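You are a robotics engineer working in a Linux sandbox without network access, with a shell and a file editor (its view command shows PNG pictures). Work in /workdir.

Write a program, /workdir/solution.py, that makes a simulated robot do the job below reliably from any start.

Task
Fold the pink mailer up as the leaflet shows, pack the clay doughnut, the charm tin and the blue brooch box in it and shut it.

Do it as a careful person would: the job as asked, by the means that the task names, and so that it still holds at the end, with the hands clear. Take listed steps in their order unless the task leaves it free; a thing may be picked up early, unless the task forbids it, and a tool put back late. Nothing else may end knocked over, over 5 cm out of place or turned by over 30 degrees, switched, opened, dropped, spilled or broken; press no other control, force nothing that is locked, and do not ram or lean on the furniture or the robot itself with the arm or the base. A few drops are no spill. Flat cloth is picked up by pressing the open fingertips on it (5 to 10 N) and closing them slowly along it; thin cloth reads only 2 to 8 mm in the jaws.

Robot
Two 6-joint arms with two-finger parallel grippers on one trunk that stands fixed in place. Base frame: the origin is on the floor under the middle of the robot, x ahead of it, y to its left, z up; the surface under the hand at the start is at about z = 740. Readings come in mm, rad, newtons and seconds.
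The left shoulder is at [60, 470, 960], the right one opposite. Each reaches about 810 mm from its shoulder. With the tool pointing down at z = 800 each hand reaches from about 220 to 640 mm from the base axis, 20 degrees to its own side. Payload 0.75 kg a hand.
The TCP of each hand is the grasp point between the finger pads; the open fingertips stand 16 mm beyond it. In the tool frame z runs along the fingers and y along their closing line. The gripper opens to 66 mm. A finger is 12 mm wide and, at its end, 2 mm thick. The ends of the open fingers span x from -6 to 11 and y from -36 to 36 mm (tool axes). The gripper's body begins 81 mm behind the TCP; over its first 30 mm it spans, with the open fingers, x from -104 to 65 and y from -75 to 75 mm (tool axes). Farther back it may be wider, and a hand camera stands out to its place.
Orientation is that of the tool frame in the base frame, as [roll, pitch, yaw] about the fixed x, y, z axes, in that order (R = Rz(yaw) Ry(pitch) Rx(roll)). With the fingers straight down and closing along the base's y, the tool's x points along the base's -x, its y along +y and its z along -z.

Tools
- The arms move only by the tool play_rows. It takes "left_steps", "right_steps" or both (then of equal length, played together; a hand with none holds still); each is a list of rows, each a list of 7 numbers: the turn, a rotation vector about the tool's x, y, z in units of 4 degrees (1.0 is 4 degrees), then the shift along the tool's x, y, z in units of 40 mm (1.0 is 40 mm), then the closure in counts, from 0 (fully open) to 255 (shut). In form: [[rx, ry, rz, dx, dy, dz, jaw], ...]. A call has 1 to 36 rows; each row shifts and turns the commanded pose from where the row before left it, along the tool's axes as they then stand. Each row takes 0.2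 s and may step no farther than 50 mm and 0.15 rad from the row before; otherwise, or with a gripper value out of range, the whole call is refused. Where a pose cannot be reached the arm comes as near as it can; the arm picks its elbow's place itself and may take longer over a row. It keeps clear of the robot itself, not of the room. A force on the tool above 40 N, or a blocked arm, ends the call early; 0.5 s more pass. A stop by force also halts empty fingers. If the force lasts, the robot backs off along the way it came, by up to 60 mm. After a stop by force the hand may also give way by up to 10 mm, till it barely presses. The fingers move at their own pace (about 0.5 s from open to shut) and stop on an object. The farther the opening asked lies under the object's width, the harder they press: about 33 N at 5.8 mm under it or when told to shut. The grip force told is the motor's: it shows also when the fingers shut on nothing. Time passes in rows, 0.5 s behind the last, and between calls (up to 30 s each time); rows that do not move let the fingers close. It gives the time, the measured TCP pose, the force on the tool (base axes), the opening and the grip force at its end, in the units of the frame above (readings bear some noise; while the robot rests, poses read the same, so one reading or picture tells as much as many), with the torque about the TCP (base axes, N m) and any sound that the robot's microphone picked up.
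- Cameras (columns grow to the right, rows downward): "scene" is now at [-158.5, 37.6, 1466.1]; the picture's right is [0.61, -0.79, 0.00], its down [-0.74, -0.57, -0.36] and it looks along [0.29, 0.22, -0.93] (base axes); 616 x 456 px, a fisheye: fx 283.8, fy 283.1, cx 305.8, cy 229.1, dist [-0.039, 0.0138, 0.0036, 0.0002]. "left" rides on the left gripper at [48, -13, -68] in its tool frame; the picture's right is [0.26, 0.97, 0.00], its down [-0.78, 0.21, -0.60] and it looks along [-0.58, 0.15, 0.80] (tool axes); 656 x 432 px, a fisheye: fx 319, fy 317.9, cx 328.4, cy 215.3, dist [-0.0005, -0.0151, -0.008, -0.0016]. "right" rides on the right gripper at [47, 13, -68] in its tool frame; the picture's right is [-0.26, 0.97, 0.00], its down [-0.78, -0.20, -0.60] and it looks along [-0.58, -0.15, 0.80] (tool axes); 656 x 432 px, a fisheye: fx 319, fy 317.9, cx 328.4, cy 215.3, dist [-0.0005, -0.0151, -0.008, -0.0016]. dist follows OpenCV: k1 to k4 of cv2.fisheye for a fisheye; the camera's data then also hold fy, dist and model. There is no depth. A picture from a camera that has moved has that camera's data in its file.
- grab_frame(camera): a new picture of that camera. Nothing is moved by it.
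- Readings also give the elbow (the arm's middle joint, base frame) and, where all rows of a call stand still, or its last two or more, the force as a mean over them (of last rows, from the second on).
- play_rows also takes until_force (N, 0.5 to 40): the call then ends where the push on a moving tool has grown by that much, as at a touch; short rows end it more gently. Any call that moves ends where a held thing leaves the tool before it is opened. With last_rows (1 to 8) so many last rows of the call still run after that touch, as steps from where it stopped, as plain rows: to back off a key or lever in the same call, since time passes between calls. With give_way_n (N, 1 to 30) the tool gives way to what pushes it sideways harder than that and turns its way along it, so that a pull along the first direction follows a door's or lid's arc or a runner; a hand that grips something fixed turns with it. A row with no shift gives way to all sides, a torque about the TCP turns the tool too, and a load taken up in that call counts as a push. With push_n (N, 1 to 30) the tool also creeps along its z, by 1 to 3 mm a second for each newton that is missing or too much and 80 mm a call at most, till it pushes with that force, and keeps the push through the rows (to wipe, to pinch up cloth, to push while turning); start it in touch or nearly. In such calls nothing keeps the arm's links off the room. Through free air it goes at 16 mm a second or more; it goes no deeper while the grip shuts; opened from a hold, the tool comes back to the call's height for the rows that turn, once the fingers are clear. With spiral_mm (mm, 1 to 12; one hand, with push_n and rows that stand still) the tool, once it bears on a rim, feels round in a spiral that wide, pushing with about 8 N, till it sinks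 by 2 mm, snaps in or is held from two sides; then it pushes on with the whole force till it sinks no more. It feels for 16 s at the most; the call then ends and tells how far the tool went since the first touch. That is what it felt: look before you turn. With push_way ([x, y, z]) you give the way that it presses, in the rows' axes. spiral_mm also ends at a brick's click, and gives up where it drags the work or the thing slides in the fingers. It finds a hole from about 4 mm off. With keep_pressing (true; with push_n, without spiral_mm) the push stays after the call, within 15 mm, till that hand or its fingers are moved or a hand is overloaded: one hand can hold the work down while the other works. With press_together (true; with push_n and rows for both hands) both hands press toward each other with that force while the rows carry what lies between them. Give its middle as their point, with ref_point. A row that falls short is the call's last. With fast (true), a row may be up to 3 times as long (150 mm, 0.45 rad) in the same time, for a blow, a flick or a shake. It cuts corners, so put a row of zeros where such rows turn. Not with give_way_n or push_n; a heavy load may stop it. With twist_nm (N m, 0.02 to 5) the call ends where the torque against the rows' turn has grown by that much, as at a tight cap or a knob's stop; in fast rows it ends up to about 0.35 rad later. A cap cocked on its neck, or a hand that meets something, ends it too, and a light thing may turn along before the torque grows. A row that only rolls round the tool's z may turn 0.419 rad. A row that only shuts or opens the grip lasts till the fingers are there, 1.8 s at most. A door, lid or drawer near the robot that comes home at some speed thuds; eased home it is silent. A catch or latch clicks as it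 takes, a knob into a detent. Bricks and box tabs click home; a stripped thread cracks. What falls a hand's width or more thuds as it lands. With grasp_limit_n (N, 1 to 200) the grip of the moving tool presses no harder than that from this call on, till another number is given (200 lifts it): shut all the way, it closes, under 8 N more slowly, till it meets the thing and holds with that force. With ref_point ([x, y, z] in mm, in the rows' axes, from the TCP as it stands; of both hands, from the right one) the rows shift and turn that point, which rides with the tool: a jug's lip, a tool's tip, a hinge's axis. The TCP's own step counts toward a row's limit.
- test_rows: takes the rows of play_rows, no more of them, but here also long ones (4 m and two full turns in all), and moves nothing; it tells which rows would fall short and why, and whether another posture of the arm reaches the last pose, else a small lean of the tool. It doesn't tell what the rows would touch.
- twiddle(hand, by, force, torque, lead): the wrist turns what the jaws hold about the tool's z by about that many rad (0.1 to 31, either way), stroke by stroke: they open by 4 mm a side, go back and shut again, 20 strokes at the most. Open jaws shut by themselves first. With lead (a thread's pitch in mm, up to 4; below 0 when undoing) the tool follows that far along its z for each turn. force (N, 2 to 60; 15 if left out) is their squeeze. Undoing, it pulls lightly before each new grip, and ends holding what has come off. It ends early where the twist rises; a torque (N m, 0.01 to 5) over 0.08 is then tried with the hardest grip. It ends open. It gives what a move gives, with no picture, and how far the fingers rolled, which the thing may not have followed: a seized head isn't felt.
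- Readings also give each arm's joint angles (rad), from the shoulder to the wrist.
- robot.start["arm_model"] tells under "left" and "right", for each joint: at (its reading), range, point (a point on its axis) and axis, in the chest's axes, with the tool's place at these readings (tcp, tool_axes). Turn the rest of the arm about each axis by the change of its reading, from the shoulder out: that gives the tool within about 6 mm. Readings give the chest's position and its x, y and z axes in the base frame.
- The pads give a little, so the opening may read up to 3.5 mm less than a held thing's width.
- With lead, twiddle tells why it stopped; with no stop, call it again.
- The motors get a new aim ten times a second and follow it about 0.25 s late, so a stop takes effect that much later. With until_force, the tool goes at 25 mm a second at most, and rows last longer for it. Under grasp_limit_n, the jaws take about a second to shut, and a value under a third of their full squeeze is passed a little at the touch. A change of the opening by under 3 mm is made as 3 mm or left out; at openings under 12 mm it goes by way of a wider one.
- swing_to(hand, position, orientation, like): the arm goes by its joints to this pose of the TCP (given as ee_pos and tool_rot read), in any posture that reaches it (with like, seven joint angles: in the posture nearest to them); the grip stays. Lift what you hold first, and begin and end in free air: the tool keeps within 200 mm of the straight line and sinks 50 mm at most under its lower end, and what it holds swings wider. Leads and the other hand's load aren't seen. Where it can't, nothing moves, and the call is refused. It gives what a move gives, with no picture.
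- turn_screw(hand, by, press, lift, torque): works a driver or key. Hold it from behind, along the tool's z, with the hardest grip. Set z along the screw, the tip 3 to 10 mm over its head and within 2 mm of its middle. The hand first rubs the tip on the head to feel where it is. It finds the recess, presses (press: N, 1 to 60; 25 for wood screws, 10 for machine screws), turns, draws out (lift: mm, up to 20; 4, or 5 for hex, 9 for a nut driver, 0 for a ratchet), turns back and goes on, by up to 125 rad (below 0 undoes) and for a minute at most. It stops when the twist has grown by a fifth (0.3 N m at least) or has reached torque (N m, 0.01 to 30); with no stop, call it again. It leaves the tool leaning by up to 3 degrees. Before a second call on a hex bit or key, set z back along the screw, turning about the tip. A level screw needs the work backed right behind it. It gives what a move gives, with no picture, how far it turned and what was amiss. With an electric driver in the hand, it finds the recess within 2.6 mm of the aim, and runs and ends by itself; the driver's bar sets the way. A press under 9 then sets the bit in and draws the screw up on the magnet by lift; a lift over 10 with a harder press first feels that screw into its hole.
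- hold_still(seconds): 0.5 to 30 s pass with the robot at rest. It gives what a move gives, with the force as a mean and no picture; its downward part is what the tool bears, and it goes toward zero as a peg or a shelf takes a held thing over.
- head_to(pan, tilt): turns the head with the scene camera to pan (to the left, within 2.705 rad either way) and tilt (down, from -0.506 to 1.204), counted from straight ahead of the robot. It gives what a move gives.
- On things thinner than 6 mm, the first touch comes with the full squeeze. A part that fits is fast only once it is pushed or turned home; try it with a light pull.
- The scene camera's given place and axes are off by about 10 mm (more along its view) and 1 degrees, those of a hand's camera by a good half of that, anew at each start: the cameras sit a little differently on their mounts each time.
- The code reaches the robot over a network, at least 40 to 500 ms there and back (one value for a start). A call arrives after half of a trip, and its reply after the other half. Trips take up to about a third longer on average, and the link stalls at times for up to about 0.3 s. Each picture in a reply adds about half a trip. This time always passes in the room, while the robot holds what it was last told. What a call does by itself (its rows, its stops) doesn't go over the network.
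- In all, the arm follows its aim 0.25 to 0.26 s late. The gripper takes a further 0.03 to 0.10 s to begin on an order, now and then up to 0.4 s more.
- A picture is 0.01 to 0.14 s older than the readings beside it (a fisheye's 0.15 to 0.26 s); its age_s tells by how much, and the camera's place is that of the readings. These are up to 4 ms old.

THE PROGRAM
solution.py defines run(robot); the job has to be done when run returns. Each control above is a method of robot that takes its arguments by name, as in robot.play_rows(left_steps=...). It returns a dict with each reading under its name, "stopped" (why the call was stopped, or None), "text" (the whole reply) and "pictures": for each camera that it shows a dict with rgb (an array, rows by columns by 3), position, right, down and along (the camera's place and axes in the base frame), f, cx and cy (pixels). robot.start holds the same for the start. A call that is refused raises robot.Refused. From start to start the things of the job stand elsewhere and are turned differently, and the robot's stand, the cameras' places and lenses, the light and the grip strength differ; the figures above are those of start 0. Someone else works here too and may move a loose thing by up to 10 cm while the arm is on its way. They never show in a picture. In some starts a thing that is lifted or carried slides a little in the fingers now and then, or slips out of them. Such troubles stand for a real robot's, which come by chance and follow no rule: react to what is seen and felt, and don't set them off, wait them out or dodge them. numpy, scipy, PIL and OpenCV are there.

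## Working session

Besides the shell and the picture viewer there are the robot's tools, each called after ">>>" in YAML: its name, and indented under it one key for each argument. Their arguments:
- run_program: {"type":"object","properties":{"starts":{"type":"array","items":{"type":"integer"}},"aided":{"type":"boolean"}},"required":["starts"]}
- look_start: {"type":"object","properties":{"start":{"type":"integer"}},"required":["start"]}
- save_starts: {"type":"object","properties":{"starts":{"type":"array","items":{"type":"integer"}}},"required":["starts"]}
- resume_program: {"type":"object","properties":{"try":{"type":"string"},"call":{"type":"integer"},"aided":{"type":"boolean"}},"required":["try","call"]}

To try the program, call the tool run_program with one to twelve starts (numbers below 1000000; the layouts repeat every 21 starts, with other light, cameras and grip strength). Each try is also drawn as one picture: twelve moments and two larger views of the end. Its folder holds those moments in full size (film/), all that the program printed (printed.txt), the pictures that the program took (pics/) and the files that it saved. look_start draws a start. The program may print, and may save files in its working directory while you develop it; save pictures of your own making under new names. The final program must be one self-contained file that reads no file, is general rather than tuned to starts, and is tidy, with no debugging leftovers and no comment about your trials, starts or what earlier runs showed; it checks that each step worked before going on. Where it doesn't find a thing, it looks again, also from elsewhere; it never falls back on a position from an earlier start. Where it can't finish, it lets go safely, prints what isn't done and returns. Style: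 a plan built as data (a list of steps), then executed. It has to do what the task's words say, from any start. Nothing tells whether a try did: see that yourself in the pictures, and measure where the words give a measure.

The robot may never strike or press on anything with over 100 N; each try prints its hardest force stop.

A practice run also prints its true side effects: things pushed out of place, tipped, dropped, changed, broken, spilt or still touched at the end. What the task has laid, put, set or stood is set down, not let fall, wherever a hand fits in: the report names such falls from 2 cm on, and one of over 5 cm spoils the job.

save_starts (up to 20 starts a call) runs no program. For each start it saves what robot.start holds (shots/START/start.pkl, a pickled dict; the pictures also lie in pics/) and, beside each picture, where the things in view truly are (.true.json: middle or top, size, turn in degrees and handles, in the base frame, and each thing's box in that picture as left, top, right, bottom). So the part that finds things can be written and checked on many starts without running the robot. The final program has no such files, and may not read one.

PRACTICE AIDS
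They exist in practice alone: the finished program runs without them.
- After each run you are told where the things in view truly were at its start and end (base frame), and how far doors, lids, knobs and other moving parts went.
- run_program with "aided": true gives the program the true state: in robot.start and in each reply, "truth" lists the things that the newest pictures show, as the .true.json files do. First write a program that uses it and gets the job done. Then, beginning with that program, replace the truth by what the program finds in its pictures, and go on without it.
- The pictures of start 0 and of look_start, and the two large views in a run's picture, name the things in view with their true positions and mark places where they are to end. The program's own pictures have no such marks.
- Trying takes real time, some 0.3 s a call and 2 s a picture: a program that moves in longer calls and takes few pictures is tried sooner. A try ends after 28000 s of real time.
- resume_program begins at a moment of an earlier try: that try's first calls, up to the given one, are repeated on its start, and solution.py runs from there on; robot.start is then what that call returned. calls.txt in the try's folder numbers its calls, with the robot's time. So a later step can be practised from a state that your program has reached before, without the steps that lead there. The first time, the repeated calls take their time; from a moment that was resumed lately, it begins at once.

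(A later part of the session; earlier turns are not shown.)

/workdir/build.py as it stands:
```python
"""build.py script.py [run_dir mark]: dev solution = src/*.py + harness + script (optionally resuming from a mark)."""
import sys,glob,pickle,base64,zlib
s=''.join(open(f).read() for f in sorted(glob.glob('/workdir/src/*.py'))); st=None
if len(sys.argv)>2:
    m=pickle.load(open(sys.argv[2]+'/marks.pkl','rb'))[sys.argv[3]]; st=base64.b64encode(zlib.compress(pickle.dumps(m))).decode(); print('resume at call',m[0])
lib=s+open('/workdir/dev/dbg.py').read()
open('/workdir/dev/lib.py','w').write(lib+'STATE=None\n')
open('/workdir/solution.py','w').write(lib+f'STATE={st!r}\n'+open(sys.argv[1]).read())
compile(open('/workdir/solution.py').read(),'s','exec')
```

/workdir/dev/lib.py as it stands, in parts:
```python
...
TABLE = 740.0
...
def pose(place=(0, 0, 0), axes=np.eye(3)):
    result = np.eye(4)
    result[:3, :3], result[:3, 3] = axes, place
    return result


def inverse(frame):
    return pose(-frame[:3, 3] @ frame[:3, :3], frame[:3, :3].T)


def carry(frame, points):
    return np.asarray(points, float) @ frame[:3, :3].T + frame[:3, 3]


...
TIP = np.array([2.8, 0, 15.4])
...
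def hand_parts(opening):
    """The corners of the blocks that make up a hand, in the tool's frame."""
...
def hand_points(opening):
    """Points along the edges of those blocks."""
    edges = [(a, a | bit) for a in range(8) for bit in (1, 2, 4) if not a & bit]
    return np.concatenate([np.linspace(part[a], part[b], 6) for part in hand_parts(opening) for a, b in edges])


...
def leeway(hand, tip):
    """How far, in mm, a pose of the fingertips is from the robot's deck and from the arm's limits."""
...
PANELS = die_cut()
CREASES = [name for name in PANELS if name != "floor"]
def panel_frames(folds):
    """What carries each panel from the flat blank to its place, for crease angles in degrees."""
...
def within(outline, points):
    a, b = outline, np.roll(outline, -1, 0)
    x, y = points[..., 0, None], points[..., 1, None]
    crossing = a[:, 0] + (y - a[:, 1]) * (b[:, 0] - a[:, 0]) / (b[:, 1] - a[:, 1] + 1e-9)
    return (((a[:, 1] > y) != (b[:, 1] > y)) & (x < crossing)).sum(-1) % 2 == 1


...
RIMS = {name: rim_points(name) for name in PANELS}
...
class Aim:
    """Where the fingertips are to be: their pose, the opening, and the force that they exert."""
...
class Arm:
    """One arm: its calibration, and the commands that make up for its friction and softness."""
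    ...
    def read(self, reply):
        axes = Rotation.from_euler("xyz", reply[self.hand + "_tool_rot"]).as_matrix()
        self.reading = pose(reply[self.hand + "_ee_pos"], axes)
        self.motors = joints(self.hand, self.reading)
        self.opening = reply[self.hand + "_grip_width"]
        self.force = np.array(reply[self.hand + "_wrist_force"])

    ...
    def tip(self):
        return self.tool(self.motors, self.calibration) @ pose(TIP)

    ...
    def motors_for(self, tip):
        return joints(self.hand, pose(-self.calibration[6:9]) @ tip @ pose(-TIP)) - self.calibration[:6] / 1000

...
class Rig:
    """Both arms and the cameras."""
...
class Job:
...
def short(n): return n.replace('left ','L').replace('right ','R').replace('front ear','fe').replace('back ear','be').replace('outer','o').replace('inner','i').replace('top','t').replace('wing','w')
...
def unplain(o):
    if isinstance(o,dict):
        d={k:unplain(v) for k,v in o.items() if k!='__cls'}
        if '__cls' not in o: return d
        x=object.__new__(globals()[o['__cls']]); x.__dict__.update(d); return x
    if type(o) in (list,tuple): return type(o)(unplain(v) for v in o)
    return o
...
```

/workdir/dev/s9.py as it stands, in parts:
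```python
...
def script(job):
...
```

```bash
cd /workdir
cat > dev/dry.py <<'E'
"""dry.py script rundir mark [-v]: run a script without robot, printing tight clearances."""
import sys; sys.path.insert(0,'/workdir/dev')
import lib; from lib import *
from scipy.spatial import ConvexHull
from functools import lru_cache
@lru_cache(None)
def geo(o): return hand_points(o),[np.unique(ConvexHull(p).equations.round(6),axis=0) for p in hand_parts(o)]
NAMES=['rail','block','eye','wrist','tip+','tip-','fin+','fin-']
def sdf(aim,pts):
    p=carry(inverse(aim.tip@pose(-TIP)),pts); return np.array([(p@e[:,:3].T+e[:,3]).max(1).min() for e in geo(round(aim.opening))[1]])
def pts(aim): return carry(aim.tip@pose(-TIP),geo(round(aim.opening))[0])
def apart(a,b): return min(sdf(a,pts(b)).min(),sdf(b,pts(a)).min())
GRID={}
for n,(*_,o) in PANELS.items():
    g=np.stack(np.meshgrid(np.arange(-110,270,5.),np.arange(-200,201,5.)),-1).reshape(-1,2); g=np.r_[g[within(o,g)],RIMS[n][0][:,:2],o]; GRID[n]=np.c_[g,np.full(len(g),1.5)]
def panels(job,aim,folds,lim=4):
    F=panel_frames(folds); out=[]
    for n,g in GRID.items():
        d=sdf(aim,carry(job.place@F[n],g))-1.5
        out+=[f'{short(n)}/{NAMES[k]}:{v:.0f}' for k,v in enumerate(d) if v<lim]
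    return ' '.join(out)
def move(self,ways,speed=150,free=True,curved=False,**o):
    ways={h:[self.arms[h].aim]+(w if isinstance(w,list) else [w]) for h,w in ways.items()}; W={}
    def low(k,v): W[k]=min(W.get(k,1e9),v)
    for i in range(1,max(map(len,ways.values()))):
        legs={}
        for h,w in ways.items():
            a,b=w[min(i,len(w))-1],w[min(i,len(w)-1)]; b.opening=a.opening if b.opening is None else b.opening
            legs[h]=(Arm.curve if curved else Arm.leg)(self.arms[h],a,b)
        n=int(max(max(l/12,a/0.15) for _,l,a in legs.values()))+1
        for t in np.arange(1,n+1)/n:
            for h,l in legs.items():
                a=self.arms[h].aim=l[0](t); self.arms[h].motors=self.arms[h].motors_for(a.tip); self.arms[h].opening=a.opening; low(h[0]+'lee',leeway(h,a.tip))
                p=pts(a); low(h[0]+'tab',p[geo(round(a.opening))[0][:,2]<-30,2].min()-TABLE)
            low('hands',apart(*[a.aim for a in self.arms.values()])-10)
    f=sys._getframe(1); t={k:round(v) for k,v in W.items() if v<10 or '-v' in sys.argv}
    if t: print(f'{f.f_code.co_name}:{f.f_lineno}',t)
class Fake:
    n=0; t=0; Refused=KeyError
    def __init__(s): s.folds={k:0 for k in CREASES}; s.things={}; s.now={}
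    def state(s): return ''
if __name__=='__main__':
    Rig.move=move; Rig.settle=Rig.rest=Rig.picture=lambda *a,**k:None; Job.sight=Job.look=lambda *a,**k:True
    job=unplain(pickle.loads(pickle.load(open(sys.argv[2]+'/marks.pkl','rb'))[sys.argv[3]][1])); job.rig.robot=Fake()
    G=vars(lib); G.update(DRY=True,mark=lambda *a:None,touching=lambda job,h,folds,tag='':print('  ',tag,h[0],panels(job,job.arms[h].aim,folds)))
    exec(compile(open(sys.argv[1]).read(),sys.argv[1],'exec'),G); G['script'](job)
E
cat >> dev/dbg.py <<'E'
DRY=False
def touching(*a,**k): pass
E
python3 build.py dev/s9.py; python3 - <<'E'
import sys; sys.path.insert(0,'/workdir/dev')
from dry import *
out=[]
for h,tips,r,why,mm,rad,o in pickle.load(open('/workdir/dev/tests.pkl','rb')):
    if 'other' in why and r>1 and mm<12:
        t=tips[r].copy(); t[1,3]+=mm; a,b=Aim(t,66),Aim(o@pose(TIP),66); out.append((round(apart(a,b)),NAMES[sdf(a,pts(b)).argmin()],NAMES[sdf(b,pts(a)).argmin()]))
print(' '.join(f'{d}:{a}/{b}' for d,a,b in sorted(out)))
E
```

```text
-29:block/wrist -24:fin-/wrist -22:block/block -22:rail/block -22:rail/wrist -22:wrist/block -21:block/block -21:fin-/block -21:rail/block -21:rail/block -20:block/block -20:block/block -20:block/wrist -20:fin+/block -19:block/block -19:wrist/block -18:block/rail -17:block/block -17:block/block -17:rail/block -17:wrist/block -16:block/block -16:block/wrist -16:eye/block -16:rail/block -16:rail/wrist -14:block/block -14:rail/block -13:rail/block -13:rail/wrist -13:wrist/block -13:wrist/fin- -12:block/block -12:rail/block -12:rail/block -12:rail/rail -11:fin-/block -11:fin-/block -11:rail/block -11:rail/block -11:rail/block -10:fin-/fin- -10:fin-/wrist -9:block/wrist -9:rail/rail -9:rail/wrist -9:wrist/block -8:fin-/wrist -7:fin+/block -7:wrist/fin+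 -6:rail/block -6:wrist/block -5:fin-/tip+ -4:fin-/rail -3:tip-/fin+ -2:block/wrist -2:wrist/block -1:block/wrist 6:block/rail 7:wrist/block 9:wrist/block
```

```bash
cd /workdir; ls; wc -l src/*.py dev/*.py build.py
```

```text
build.py
dev
mont.py
pics
runs
shots
solution.py
src
start0
tl.py
   146 src/a_geom.py
    86 src/b_model.py
   136 src/c_vision.py
   254 src/d_rig.py
    60 src/e_job.py
    16 dev/an1.py
    14 dev/an10.py
     9 dev/an11.py
    26 dev/an12.py
    20 dev/an13.py
    25 dev/an14.py
    11 dev/an15.py
    45 dev/an2.py
    14 dev/an3.py
    49 dev/an4.py
    25 dev/an5.py
    29 dev/an6.py
    14 dev/an7.py
    37 dev/an8.py
    18 dev/an9.py
    49 dev/base0.py
    23 dev/cam.py
    67 dev/dbg.py
    46 dev/dry.py
    20 dev/e1.py
    21 dev/e2.py
    11 dev/e3.py
    33 dev/e4.py
    24 dev/kin0.py
    16 dev/kin1.py
   750 dev/lib.py
    65 dev/lib0.py
    18 dev/plot.py
    33 dev/s1.py
    23 dev/s10.py
    13 dev/s2.py
    26 dev/s3.py
    35 dev/s4.py
    29 dev/s5.py
    64 dev/s6.py
    18 dev/s7.py
    64 dev/s8.py
    77 dev/s9.py
     9 build.py
  2568 total
```

```bash
cd /workdir; cat src/a_geom.py src/b_model.py
```

```text
import cv2
import numpy as np
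from scipy import ndimage
from scipy.optimize import least_squares
from scipy.spatial.transform import Rotation

# ---------------------------------------------------------------- geometry
# Lengths are in mm. A pose is a 4x4 matrix.

TABLE = 740.0
X, Y, Z = np.eye(3)


class Trouble(Exception):
    """A step did not have the effect that it should have."""


def unit(v):
    v = np.asarray(v, float)
    return v / (np.linalg.norm(v, axis=-1, keepdims=True) + 1e-12)


def sin(degrees):
    return np.sin(np.radians(degrees))


def cos(degrees):
    return np.cos(np.radians(degrees))


def turn(vector):
    return cv2.Rodrigues(np.asarray(vector, float))[0]


def turn_of(matrix):
    return Rotation.from_matrix(matrix[:3, :3]).as_rotvec()


def pose(place=(0, 0, 0), axes=np.eye(3)):
    result = np.eye(4)
    result[:3, :3], result[:3, 3] = axes, place
    return result


def inverse(frame):
    return pose(-frame[:3, 3] @ frame[:3, :3], frame[:3, :3].T)


def carry(frame, points):
    return np.asarray(points, float) @ frame[:3, :3].T + frame[:3, 3]


def nudge(six):
    """A small pose change from three mm and three mrad."""
    return pose(six[:3], turn(six[3:] / 1000))


def nudge_of(frame):
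    return np.r_[frame[:3, 3], 1000 * turn_of(frame)]


def on_table(x, y, degrees):
    return pose((x, y, TABLE), turn(Z * np.radians(degrees)))


def heading(frame):
    return np.degrees(np.arctan2(frame[1, 0], frame[0, 0]))


# ---------------------------------------------------------------- arm kinematics

SIDE = {"left": 1, "right": -1}
OTHER = {"left": "right", "right": "left"}
ELBOW = np.array([59.55, 0, 300.0])
FOREARM, HAND = 300.0, 199.8
TIP = np.array([2.8, 0, 15.4])
OPEN = 66.0
DECK_EDGE, DECK_TOP = 180.0, 840.0


def shoulder(hand):
    return np.array([60, 470 * SIDE[hand], 960.0])


def chain(hand, q):
    """The pose of the TCP, and a point on and the direction of each joint's axis."""
    frames = [np.eye(3)]
    for axis, angle in zip((Z, Y, Y, Z, Y, Z), q):
        frames.append(frames[-1] @ turn(axis * angle))
    root = shoulder(hand)
    elbow = root + frames[2] @ ELBOW
    wrist = elbow + frames[3][:, 2] * FOREARM
    axes = np.array([f @ a for f, a in zip(frames, (Z, Y, Y, Z, Y, Z))])
    return pose(wrist + frames[6][:, 2] * HAND, frames[6]), np.array([root, root, elbow] + [wrist] * 3), axes


def forward(hand, q):
    return chain(hand, q)[0]


def joints(hand, tcp):
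    wrist = carry(tcp, -HAND * Z) - shoulder(hand)
    upper, bend = np.linalg.norm(ELBOW), np.arctan2(ELBOW[0], ELBOW[2])
    span = min(np.linalg.norm(wrist), upper + FOREARM - 1)
    waist = np.arctan2(wrist[1], wrist[0])
    lift = np.arccos((upper ** 2 + span ** 2 - FOREARM ** 2) / (2 * upper * span))
    lean = np.arctan2(np.hypot(*wrist[:2]), wrist[2]) - lift - bend
    elbow = np.arccos((span ** 2 - upper ** 2 - FOREARM ** 2) / (2 * upper * FOREARM)) + bend
    w = (turn(Z * waist) @ turn(Y * (lean + elbow))).T @ tcp[:3, :3]
    return np.array([waist, lean, elbow, np.arctan2(w[1, 2], w[0, 2]),
                     np.arccos(np.clip(w[2, 2], -1, 1)), np.arctan2(w[2, 1], -w[2, 0])])


def hand_parts(opening):
    """The corners of the blocks that make up a hand, in the tool's frame."""
    def block(near, far):
        return np.array([(x, y, z) for xs, ys, z in (near, far) for x in xs for y in ys], float)

    parts = [block((xs, (-half, half), zs[0]), (xs, (-half, half), zs[1])) for xs, half, zs in (
        ((-25, 25), 75, (-81, -105)), ((-108, -25), 25, (-100, -145)),
        ((38, 65), 22, (-62, -95)), ((-32, 32), 32, (-105, -HAND)))]
    tip, knuckle = ((-2.2, 7.8), (0, 1.8), 15.4), ((-21, 21), (5, 26), -38)
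    for finger in block(tip, knuckle), block(((-21, 30), (5, 26), -38), ((-28, 28), (5, 27), -81)):
        parts += [(finger + Y * opening / 2) * (1, s, 1) for s in (1, -1)]
    return parts


def hand_points(opening):
    """Points along the edges of those blocks."""
    edges = [(a, a | bit) for a in range(8) for bit in (1, 2, 4) if not a & bit]
    return np.concatenate([np.linspace(part[a], part[b], 6) for part in hand_parts(opening) for a, b in edges])


OPEN_HAND = hand_points(OPEN)


def leeway(hand, tip):
    """How far, in mm, a pose of the fingertips is from the robot's deck and from the arm's limits."""
    tcp = tip @ pose(-TIP)
    q, points = joints(hand, tcp), carry(tcp, OPEN_HAND)
    return min(np.maximum(points[:, 0] - DECK_EDGE, points[:, 2] - DECK_TOP).min(),
               600 - np.linalg.norm(carry(tcp, -HAND * Z) - shoulder(hand)),
               300 * (1.2 - q[1]), 300 * (3.05 - q[2]), 80 * (3 - abs(q[3])), 80 * (3 - abs(q[5])),
               150 * (q[4] - 0.08), 150 * (2.15 - q[4]))


# ---------------------------------------------------------------- the mailer's die-cut
# Mailer frame: origin under the middle of the floor, x toward the lid, y to the left.

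CARD = 3.0
FRONT, SIDEWALL, HEIGHT, LID, TUCK = 56.5, 88.3, 53.0, 109.7, 219.1
EAR_CREASE, WING_CREASE = 85.0, 77.0


def mirrored(half):
    return half + [(x, -y) for x, y in reversed(half)]


def die_cut():
    """Each panel's parent, a point on and the axis of its crease, and its flat outline."""
    panels = {
        "floor": (None, None, None, mirrored([(-FRONT, SIDEWALL), (FRONT, SIDEWALL)])),
        "front": ("floor", (-FRONT, 0), Y,
                  mirrored([(-99.5, 5), (-109.5, 12.2), (-109.5, EAR_CREASE), (-FRONT, EAR_CREASE)])),
        "back": ("floor", (FRONT, 0), -Y, mirrored([(FRONT, EAR_CREASE), (LID, EAR_CREASE)])),
        "lid": ("back", (LID, 0), -Y, mirrored([(LID, WING_CREASE), (TUCK, WING_CREASE)])),
        "tuck": ("lid", (TUCK, 0), -Y,
                 mirrored([(TUCK, 72.7), (247, 72.5), (254.2, 70.2), (260.1, 65.6), (264, 60), (266.6, 52.9)])),
    }
    ear = [(60.5, EAR_CREASE), (60.5, 134), (64, 137.7), (92.2, 137.7), (106.2, 112.2), (107.8, EAR_CREASE)]
    wing = [(113, WING_CREASE), (114.9, 87.3), (123.2, 98.3), (137.6, 109.7), (159.3, 121.2), (198.1, 121.1),
            (213.4, WING_CREASE)]
    for hand, s in SIDE.items():
        for name, parent, crease, outline in (
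                ("front ear", "front", EAR_CREASE, [(-x, y) for x, y in reversed(ear)]),
                ("back ear", "back", EAR_CREASE, ear),
                ("wing", "lid", WING_CREASE, wing),
                ("outer", "floor", SIDEWALL, [(-58, SIDEWALL), (-58, 141.2), (58, 141.2), (58, SIDEWALL)]),
                ("top", hand + " outer", 141.2, [(-54.5, 141.2), (-54, 148.2), (54, 148.2), (54.5, 141.2)]),
                ("inner", hand + " top", 148.2, [(-54, 148.2), (-51, 199.9), (51, 199.9), (54, 148.2)])):
            panels[hand + " " + name] = (parent, (0, s * crease), s * X, [(x, s * y) for x, y in outline][::s])
    return {name: (*rest, np.array(outline, float)) for name, (*rest, outline) in panels.items()}


PANELS = die_cut()
CREASES = [name for name in PANELS if name != "floor"]


def panel_frames(folds):
    """What carries each panel from the flat blank to its place, for crease angles in degrees."""
    frames = {"floor": np.eye(4)}
    for name in CREASES:
        parent, point, axis, _ = PANELS[name]
        pivot, axes = np.array([*point, CARD / 2]), turn(axis * np.radians(folds.get(name, 0.0)))
        frames[name] = frames[parent] @ pose(pivot - axes @ pivot, axes)
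    return frames


def within(outline, points):
    a, b = outline, np.roll(outline, -1, 0)
    x, y = points[..., 0, None], points[..., 1, None]
    crossing = a[:, 0] + (y - a[:, 1]) * (b[:, 0] - a[:, 0]) / (b[:, 1] - a[:, 1] + 1e-9)
    return (((a[:, 1] > y) != (b[:, 1] > y)) & (x < crossing)).sum(-1) % 2 == 1


def rim_points(name, spacing=2.5):
    """Points along a panel's outline, their outward normals, and whether the card is cut there."""
    outline = PANELS[name][3]
    points, normals = [], []
    for a, b in zip(outline, np.roll(outline, -1, 0)):
        along = unit(b - a)
        for t in np.arange(3, np.linalg.norm(b - a) - 2.9, spacing):
            points.append(a + t * along)
            normals.append((-along[1], along[0]))
    points, normals = np.array(points), np.array(normals)
    cut = ~np.any([within(other[3], points + normals) for other in PANELS.values()], axis=0)
    keep = ~((np.abs(points[:, 1]) > 199) & (np.abs(np.abs(points[:, 0]) - 30) < 13))
    flat = np.zeros((keep.sum(), 1))
    return np.hstack([points[keep], flat + CARD]), np.hstack([normals[keep], flat]), cut[keep]


RIMS = {name: rim_points(name) for name in PANELS}


def blank_rim():
    """The points of the flat blank's outline that have bare table beside them."""
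    points, normals, _ = (np.concatenate(part) for part in zip(*RIMS.values()))
    free = ~np.any([within(panel[3], (points + 7 * normals)[:, :2]) for panel in PANELS.values()], axis=0)
    free &= (points[:, 0] > -90) | (np.abs(points[:, 1]) > 14)
    return points[free], normals[free]
```

```bash
cd /workdir; cat src/d_rig.py src/e_job.py
```

```text
# ---------------------------------------------------------------- moving the soft arms

STIFFNESS = np.array([48.0, 265, 227, 78, 37, 10.4])            # N m per rad
SAG = np.array([0, 3.6, 1.5, 5, 6, 0]) / 1000                   # rad that a joint sinks per N m of weight
FRICTION = np.array([2.8, 5, 5, 3, 4, 3]) / 1000                # rad by which an unloaded joint trails
FRICTION_GROWTH = np.array([0, 0.28, 0.15, 0, 0, 0])            # per N m of weight
CALIBRATION_SPREAD = np.array([10, 10, 10, 40, 40, 50, 5, 5, 2, 9, 8, 11, 10, 10, 10.0])


class Aim:
    """Where the fingertips are to be: their pose, the opening, and the force that they exert."""

    def __init__(self, tip, opening=None, force=(0, 0, 0)):
        self.tip, self.opening, self.force = tip, opening, np.asarray(force, float)


class Arm:
    """One arm: its calibration, and the commands that make up for its friction and softness."""

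    def __init__(self, hand, start):
        self.hand = hand
        self.calibration = np.zeros(15)     # joint offsets, shift of the base, nudge of the camera
        self.trail = np.zeros(6)            # the way that each joint last moved, from -1 to 1
        self.habits = np.c_[np.zeros(6), FRICTION]      # each joint's offset and friction, learnt on the way
        self.doubt = np.array([np.diag([0.008, 0.15 * f]) ** 2 for f in FRICTION])
        self.read(start)
        self.told_mount = inverse(self.reading) @ Picture(start["pictures"][hand]).told
        self.aim = Aim(self.tip, OPEN)
        self.command = self.reading

    def read(self, reply):
        axes = Rotation.from_euler("xyz", reply[self.hand + "_tool_rot"]).as_matrix()
        self.reading = pose(reply[self.hand + "_ee_pos"], axes)
        self.motors = joints(self.hand, self.reading)
        self.opening = reply[self.hand + "_grip_width"]
        self.force = np.array(reply[self.hand + "_wrist_force"])

    def tool(self, motors, calibration):
        return pose(calibration[6:9]) @ forward(self.hand, motors + calibration[:6] / 1000)

    def mount(self, calibration):
        return pose(calibration[9:12]) @ self.told_mount @ nudge(np.r_[0, 0, 0, calibration[12:]])

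    @property
    def tip(self):
        return self.tool(self.motors, self.calibration) @ pose(TIP)

    @property
    def eye(self):
        return self.tool(self.motors, self.calibration) @ self.mount(self.calibration)

    @property
    def miss(self):
        return self.tip[:3, 3] - self.aim.tip[:3, 3]

    def motors_for(self, tip):
        return joints(self.hand, pose(-self.calibration[6:9]) @ tip @ pose(-TIP)) - self.calibration[:6] / 1000

    def leg(self, a, b):
        """The straight way from aim a to aim b, rolling the way that the wrist allows: its length and turn too."""
        za, zb = a.tip[:3, 2], b.tip[:3, 2]
        swing = unit(np.cross(za, zb)) * np.arccos(np.clip(za @ zb, -1, 1))
        roll = turn_of((turn(swing) @ a.tip[:3, :3]).T @ b.tip[:3, :3])[2]
        wrist = (self.motors_for(b.tip) - self.motors_for(a.tip))[5]
        roll += 2 * np.pi * np.round((wrist - roll) / (2 * np.pi))
        shift = b.tip[:3, 3] - a.tip[:3, 3]

        def part(t):
            tip = pose(a.tip[:3, 3] + t * shift, turn(t * swing) @ a.tip[:3, :3] @ turn(Z * t * roll))
            return Aim(tip, b.opening, a.force + t * (b.force - a.force))

        return part, np.linalg.norm(shift), np.hypot(np.linalg.norm(swing), roll)

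    def curve(self, a, b):
        """Like leg, but with every joint turning evenly."""
        first, last = self.motors_for(a.tip), self.motors_for(b.tip)

        def part(t):
            return Aim(self.tool(first + t * (last - first), self.calibration) @ pose(TIP), b.opening)

        tips = [part(t).tip for t in np.linspace(0, 1, 9)]
        steps = [inverse(one) @ other for one, other in zip(tips, tips[1:])]
        return (part, 8 * max(np.linalg.norm(step[:3, 3]) for step in steps),
                max(8 * max(np.linalg.norm(turn_of(step)) for step in steps), np.abs(last - first).max() / 2))

    def row(self, aim, motors_before):
        """The row that takes the fingertips to the aim, and the motors' angles there."""
        motors = self.motors_for(aim.tip)
        self.trail = np.clip(self.trail + (motors - motors_before) / 0.0015, -1, 1)
        tcp, points, axes = chain(self.hand, motors)
        torque = np.cross(axes, carry(tcp, TIP) - points) @ aim.force / 1000
        load, terms = self.lag_terms(motors)
        wanted = forward(self.hand, motors - SAG * load + (terms * self.habits).sum(1) + torque / STIFFNESS)
        step = inverse(self.command) @ wanted
        rotation, shift = turn_of(step), step[:3, 3]
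        rotation = rotation * min(1, 0.148 / (np.linalg.norm(rotation) + 1e-9))
        shift = shift * min(1, 49 / (np.linalg.norm(shift) + 1e-9))
        self.command, self.aim = self.command @ pose(shift, turn(rotation)), aim
        jaw = int(round(255 * np.clip(1 - aim.opening / OPEN, 0, 1)))
        return [*map(float, np.degrees(rotation) / 4), *map(float, shift / 40), jaw], motors

    def lag_terms(self, motors):
        """The arm's weight on each joint, and the factors of its offset and its friction."""
        tcp, points, axes = chain(self.hand, motors)
        links = ((7.8, points[1:3].mean(0), 2), (7.4, points[2:4].mean(0), 3), (7.4, points[3] + 85 * tcp[:3, 2], 6))
        load = -sum(weight * np.cross(axes, middle - points)[:, 2] * (np.arange(6) < borne_by)
                    for weight, middle, borne_by in links) / 1000
        return load, np.c_[np.ones(6), self.trail * (1 + FRICTION_GROWTH * np.abs(load))]

    def learn(self):
        """One step of a Kalman filter for each joint, after a move that ended in free air."""
        motors = self.motors_for(self.aim.tip)
        _, terms = self.lag_terms(motors)
        self.doubt[:, 0, 0] += 0.0009 ** 2
        spread = np.einsum("jab,jb->ja", self.doubt, terms)
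        noise = np.where(np.abs(self.trail) > 0.99, 0.0028, 0.02)
        gain = spread / ((spread * terms).sum(1) + noise ** 2)[:, None]
        self.habits += gain * np.clip(motors - self.motors, -0.02, 0.02)[:, None]
        self.doubt -= gain[:, :, None] * spread[:, None]


class Rig:
    """Both arms and the cameras."""

    def __init__(self, robot):
        self.robot = robot
        self.arms = {hand: Arm(hand, robot.start) for hand in SIDE}
        self.heard = ""

    def take(self, reply):
        for arm in self.arms.values():
            arm.read(reply)
        return reply

    def swing(self, hand, tip):
        """Go by the joints to a pose, which also makes the commanded pose known."""
        arm = self.arms[hand]
        motors = arm.motors_for(tip)
        tcp = forward(hand, motors)
        like = np.insert(motors * np.where([1, 0, 0, 1, 0, 1], -SIDE[hand], 1), 2, 0)
        self.take(self.robot.swing_to(hand=hand, position=tcp[:3, 3].tolist(), like=like.tolist(),
                                      orientation=Rotation.from_matrix(tcp[:3, :3]).as_euler("xyz").tolist()))
        arm.command, arm.aim, arm.trail = tcp, Aim(arm.tip, arm.aim.opening), np.zeros(6)

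    def move(self, ways, speed=150.0, free=True, curved=False, **options):
        """Take each hand through its aims, in step with the other, at speed mm per second."""
        ways = {hand: [self.arms[hand].aim] + (way if isinstance(way, list) else [way]) for hand, way in ways.items()}
        aims = {hand: [] for hand in ways}
        last = max(map(len, ways.values())) - 1
        for index in range(1, last + 1):
            legs = {}
            for hand, way in ways.items():
                a, b = way[min(index, len(way)) - 1], way[min(index, len(way) - 1)]
                b.opening = a.opening if b.opening is None else b.opening
                legs[hand] = (Arm.curve if curved else Arm.leg)(self.arms[hand], a, b)
            count = max(int(np.ceil(max(1, length / (0.2 * speed), angle / 0.125))) for _, length, angle in legs.values())
            stages = list(np.arange(1, count + 1) / count)
            if index == last and max(length for _, length, _ in legs.values()) > 5 * count:
                stages.insert(-1, 1 - 0.25 / count)
            for hand, (part, _, _) in legs.items():
                aims[hand] += [part(t) for t in stages]
        total = len(next(iter(aims.values())))
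        for batch in np.array_split(np.arange(total), -(-total // 36)):
            steps = {}
            for hand in aims:
                arm, rows = self.arms[hand], []
                motors = arm.motors if total == 1 else arm.motors_for(arm.aim.tip)
                for n in batch:
                    row, motors = arm.row(aims[hand][n], motors)
                    rows.append(row)
                steps[hand + "_steps"] = rows
            reply = self.take(self.robot.play_rows(**steps, **options))
            if reply["stopped"]:
                for arm in self.arms.values():
                    arm.command, arm.aim = arm.reading, Aim(arm.tip, arm.aim.opening)
                raise Trouble("a move was stopped: " + reply["stopped"])
            if "out of reach" in reply["text"]:
                for hand in aims:
                    self.swing(hand, pose(5 * Z) @ self.arms[hand].tip)
                raise Trouble("a pose was out of reach")
        if free:
            for hand in aims:
                self.arms[hand].learn()

    def settle(self, *hands, tolerance=1.2, tries=4):
        """Correct hands in free air until they are where they were sent."""
        for _ in range(tries):
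            off = [hand for hand in hands if np.linalg.norm(self.arms[hand].miss) > tolerance]
            if not off:
                return
            self.move({hand: self.arms[hand].aim for hand in off})

    def picture(self, camera):
        return Picture(self.robot.grab_frame(camera=camera)["pictures"][camera])

    def rest(self, seconds=0.5):
        self.take(self.robot.hold_still(seconds=seconds))


# ---------------------------------------------------------------- calibration on the flat blank

class Survey:
    """Finds the arms' joint offsets and the cameras' mounts from sightings of the flat blank."""

    def __init__(self, arms, place):
        self.arms = arms
        self.places = [place]
        self.sightings, self.finger_pictures, self.fingers = [], {}, {}

    def add(self, hand, picture):
        arm = self.arms[hand]
        sighting = sight_blank(picture, inverse(self.places[-1]) @ arm.eye, (50, 35, 22, 14, 8, 5, 3))
        if sighting is None:
            return False
        eye, covariance = sighting
        weight = np.linalg.cholesky(np.linalg.inv(covariance + np.diag([0.09] * 3 + [2.5] * 3))).T
        self.sightings.append((hand, arm.motors, len(self.places) - 1, inverse(eye), weight))
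        if arm.opening > OPEN - 3:
            self.finger_pictures[hand] = picture, arm.opening
        return True

    def add_fingers(self):
        for reach in (12, 4):
            for hand, (picture, opening) in self.finger_pictures.items():
                arm = self.arms[hand]
                self.fingers[hand] = picture, *find_finger_edges(picture, arm.mount(arm.calibration), opening, reach)
            self.solve()

    def solve(self):
        def unpack(v):
            return dict(zip(SIDE, v[:30].reshape(2, 15))), [on_table(*place) for place in v[30:].reshape(-1, 3)]

        def misses(v):
            calibrations, places = unpack(v)
            parts = [c / CALIBRATION_SPREAD for c in calibrations.values()] + [(v - guess)[30:] / 100]
            for hand, motors, index, seen, weight in self.sightings:
                arm, c = self.arms[hand], calibrations[hand]
                parts.append(weight @ nudge_of(seen @ inverse(places[index]) @ arm.tool(motors, c) @ arm.mount(c)))
            for hand, (picture, points, pixels, across) in self.fingers.items():
                mount = self.arms[hand].mount(calibrations[hand])
                parts.append(((picture.project(mount, points) - pixels) * across).sum(1) / 2)
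            return np.concatenate(parts)

        guess = np.concatenate([arm.calibration for arm in self.arms.values()]
                               + [[*place[:2, 3], heading(place)] for place in self.places])
        fit = least_squares(misses, guess, loss="soft_l1", f_scale=3, x_scale="jac", max_nfev=15)
        calibrations, self.places = unpack(fit.x)
        for hand, arm in self.arms.items():
            motors = arm.motors_for(arm.aim.tip)
            arm.calibration = calibrations[hand]
            arm.aim.tip = arm.tool(motors, arm.calibration) @ pose(TIP)
        return np.sqrt(np.mean(fit.fun ** 2))


# ---------------------------------------------------------------- the job

WORKPLACE = on_table(320, 0, 0)


def attitude(hand, lean=0.0, toward=0.0, roll=0.0):
    """Tool axes, given for the left hand and mirrored for the right one.

    With no lean and roll the fingers point down and close along y, the camera on the robot's side.
    They are rolled about the vertical, then leant so that they point toward that bearing.
    """
    s = SIDE[hand]
    tilt = turn(np.radians(lean) * np.array([sin(s * toward), -cos(s * toward), 0]))
    return tilt @ turn(Z * np.radians(s * roll)) @ np.diag([-1.0, 1, -1])


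def easiest(hand, points, rolls=range(-210, 91, 15), wanted=25.0):
    """The most upright attitude in which a hand has leeway at all these points of the base frame."""
    def rating(axes):
        room = min(leeway(hand, pose(point, attitude(hand, *axes))) for point in points)
        return min(room, wanted) - 0.3 * axes[0] - 0.01 * abs(axes[2] + 60)

    leans = [(0, 0)] + [(lean, toward) for lean in (8, 16, 24, 32, 40) for toward in (-130, -95, -60, -25)]
    return max(((lean, toward, roll) for lean, toward in leans for roll in rolls), key=rating)


class Job:
    def __init__(self, robot):
        self.rig = Rig(robot)
        self.arms = self.rig.arms
        self.place = None
        self.survey = None

    def at(self, hand, point, axes, opening=None, force=(0, 0, 0), finger=0):
        """An aim in the mailer's frame, given for the left hand and mirrored for the right one."""
        flip = np.array([1, SIDE[hand], 1])
        offset = pose(-finger * SIDE[hand] * Y * (opening or 0) / 2)
        tip = self.place @ pose(flip * point, attitude(hand, *axes)) @ offset
        return Aim(tip, opening, self.place[:3, :3] @ (flip * force))

    def park(self):
        for hand in SIDE:
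            self.rig.swing(hand, pose((260, 400 * SIDE[hand], 1000), attitude(hand, roll=-40)))

    def find_blank(self):
        self.rig.take(self.rig.robot.head_to(pan=0.0, tilt=0.85))
        picture = self.rig.picture("scene")
        self.place = search_blank(picture, picture.told)
        if self.place is None:
            raise Trouble("the flat mailer is not in sight")
        self.survey = Survey(self.arms, self.place)

    def sight(self, *hands):
        self.rig.rest()
        seen = [self.survey.add(hand, self.rig.picture(hand)) for hand in hands]
        self.survey.solve()
        self.place = self.survey.places[-1]
        return all(seen)
```

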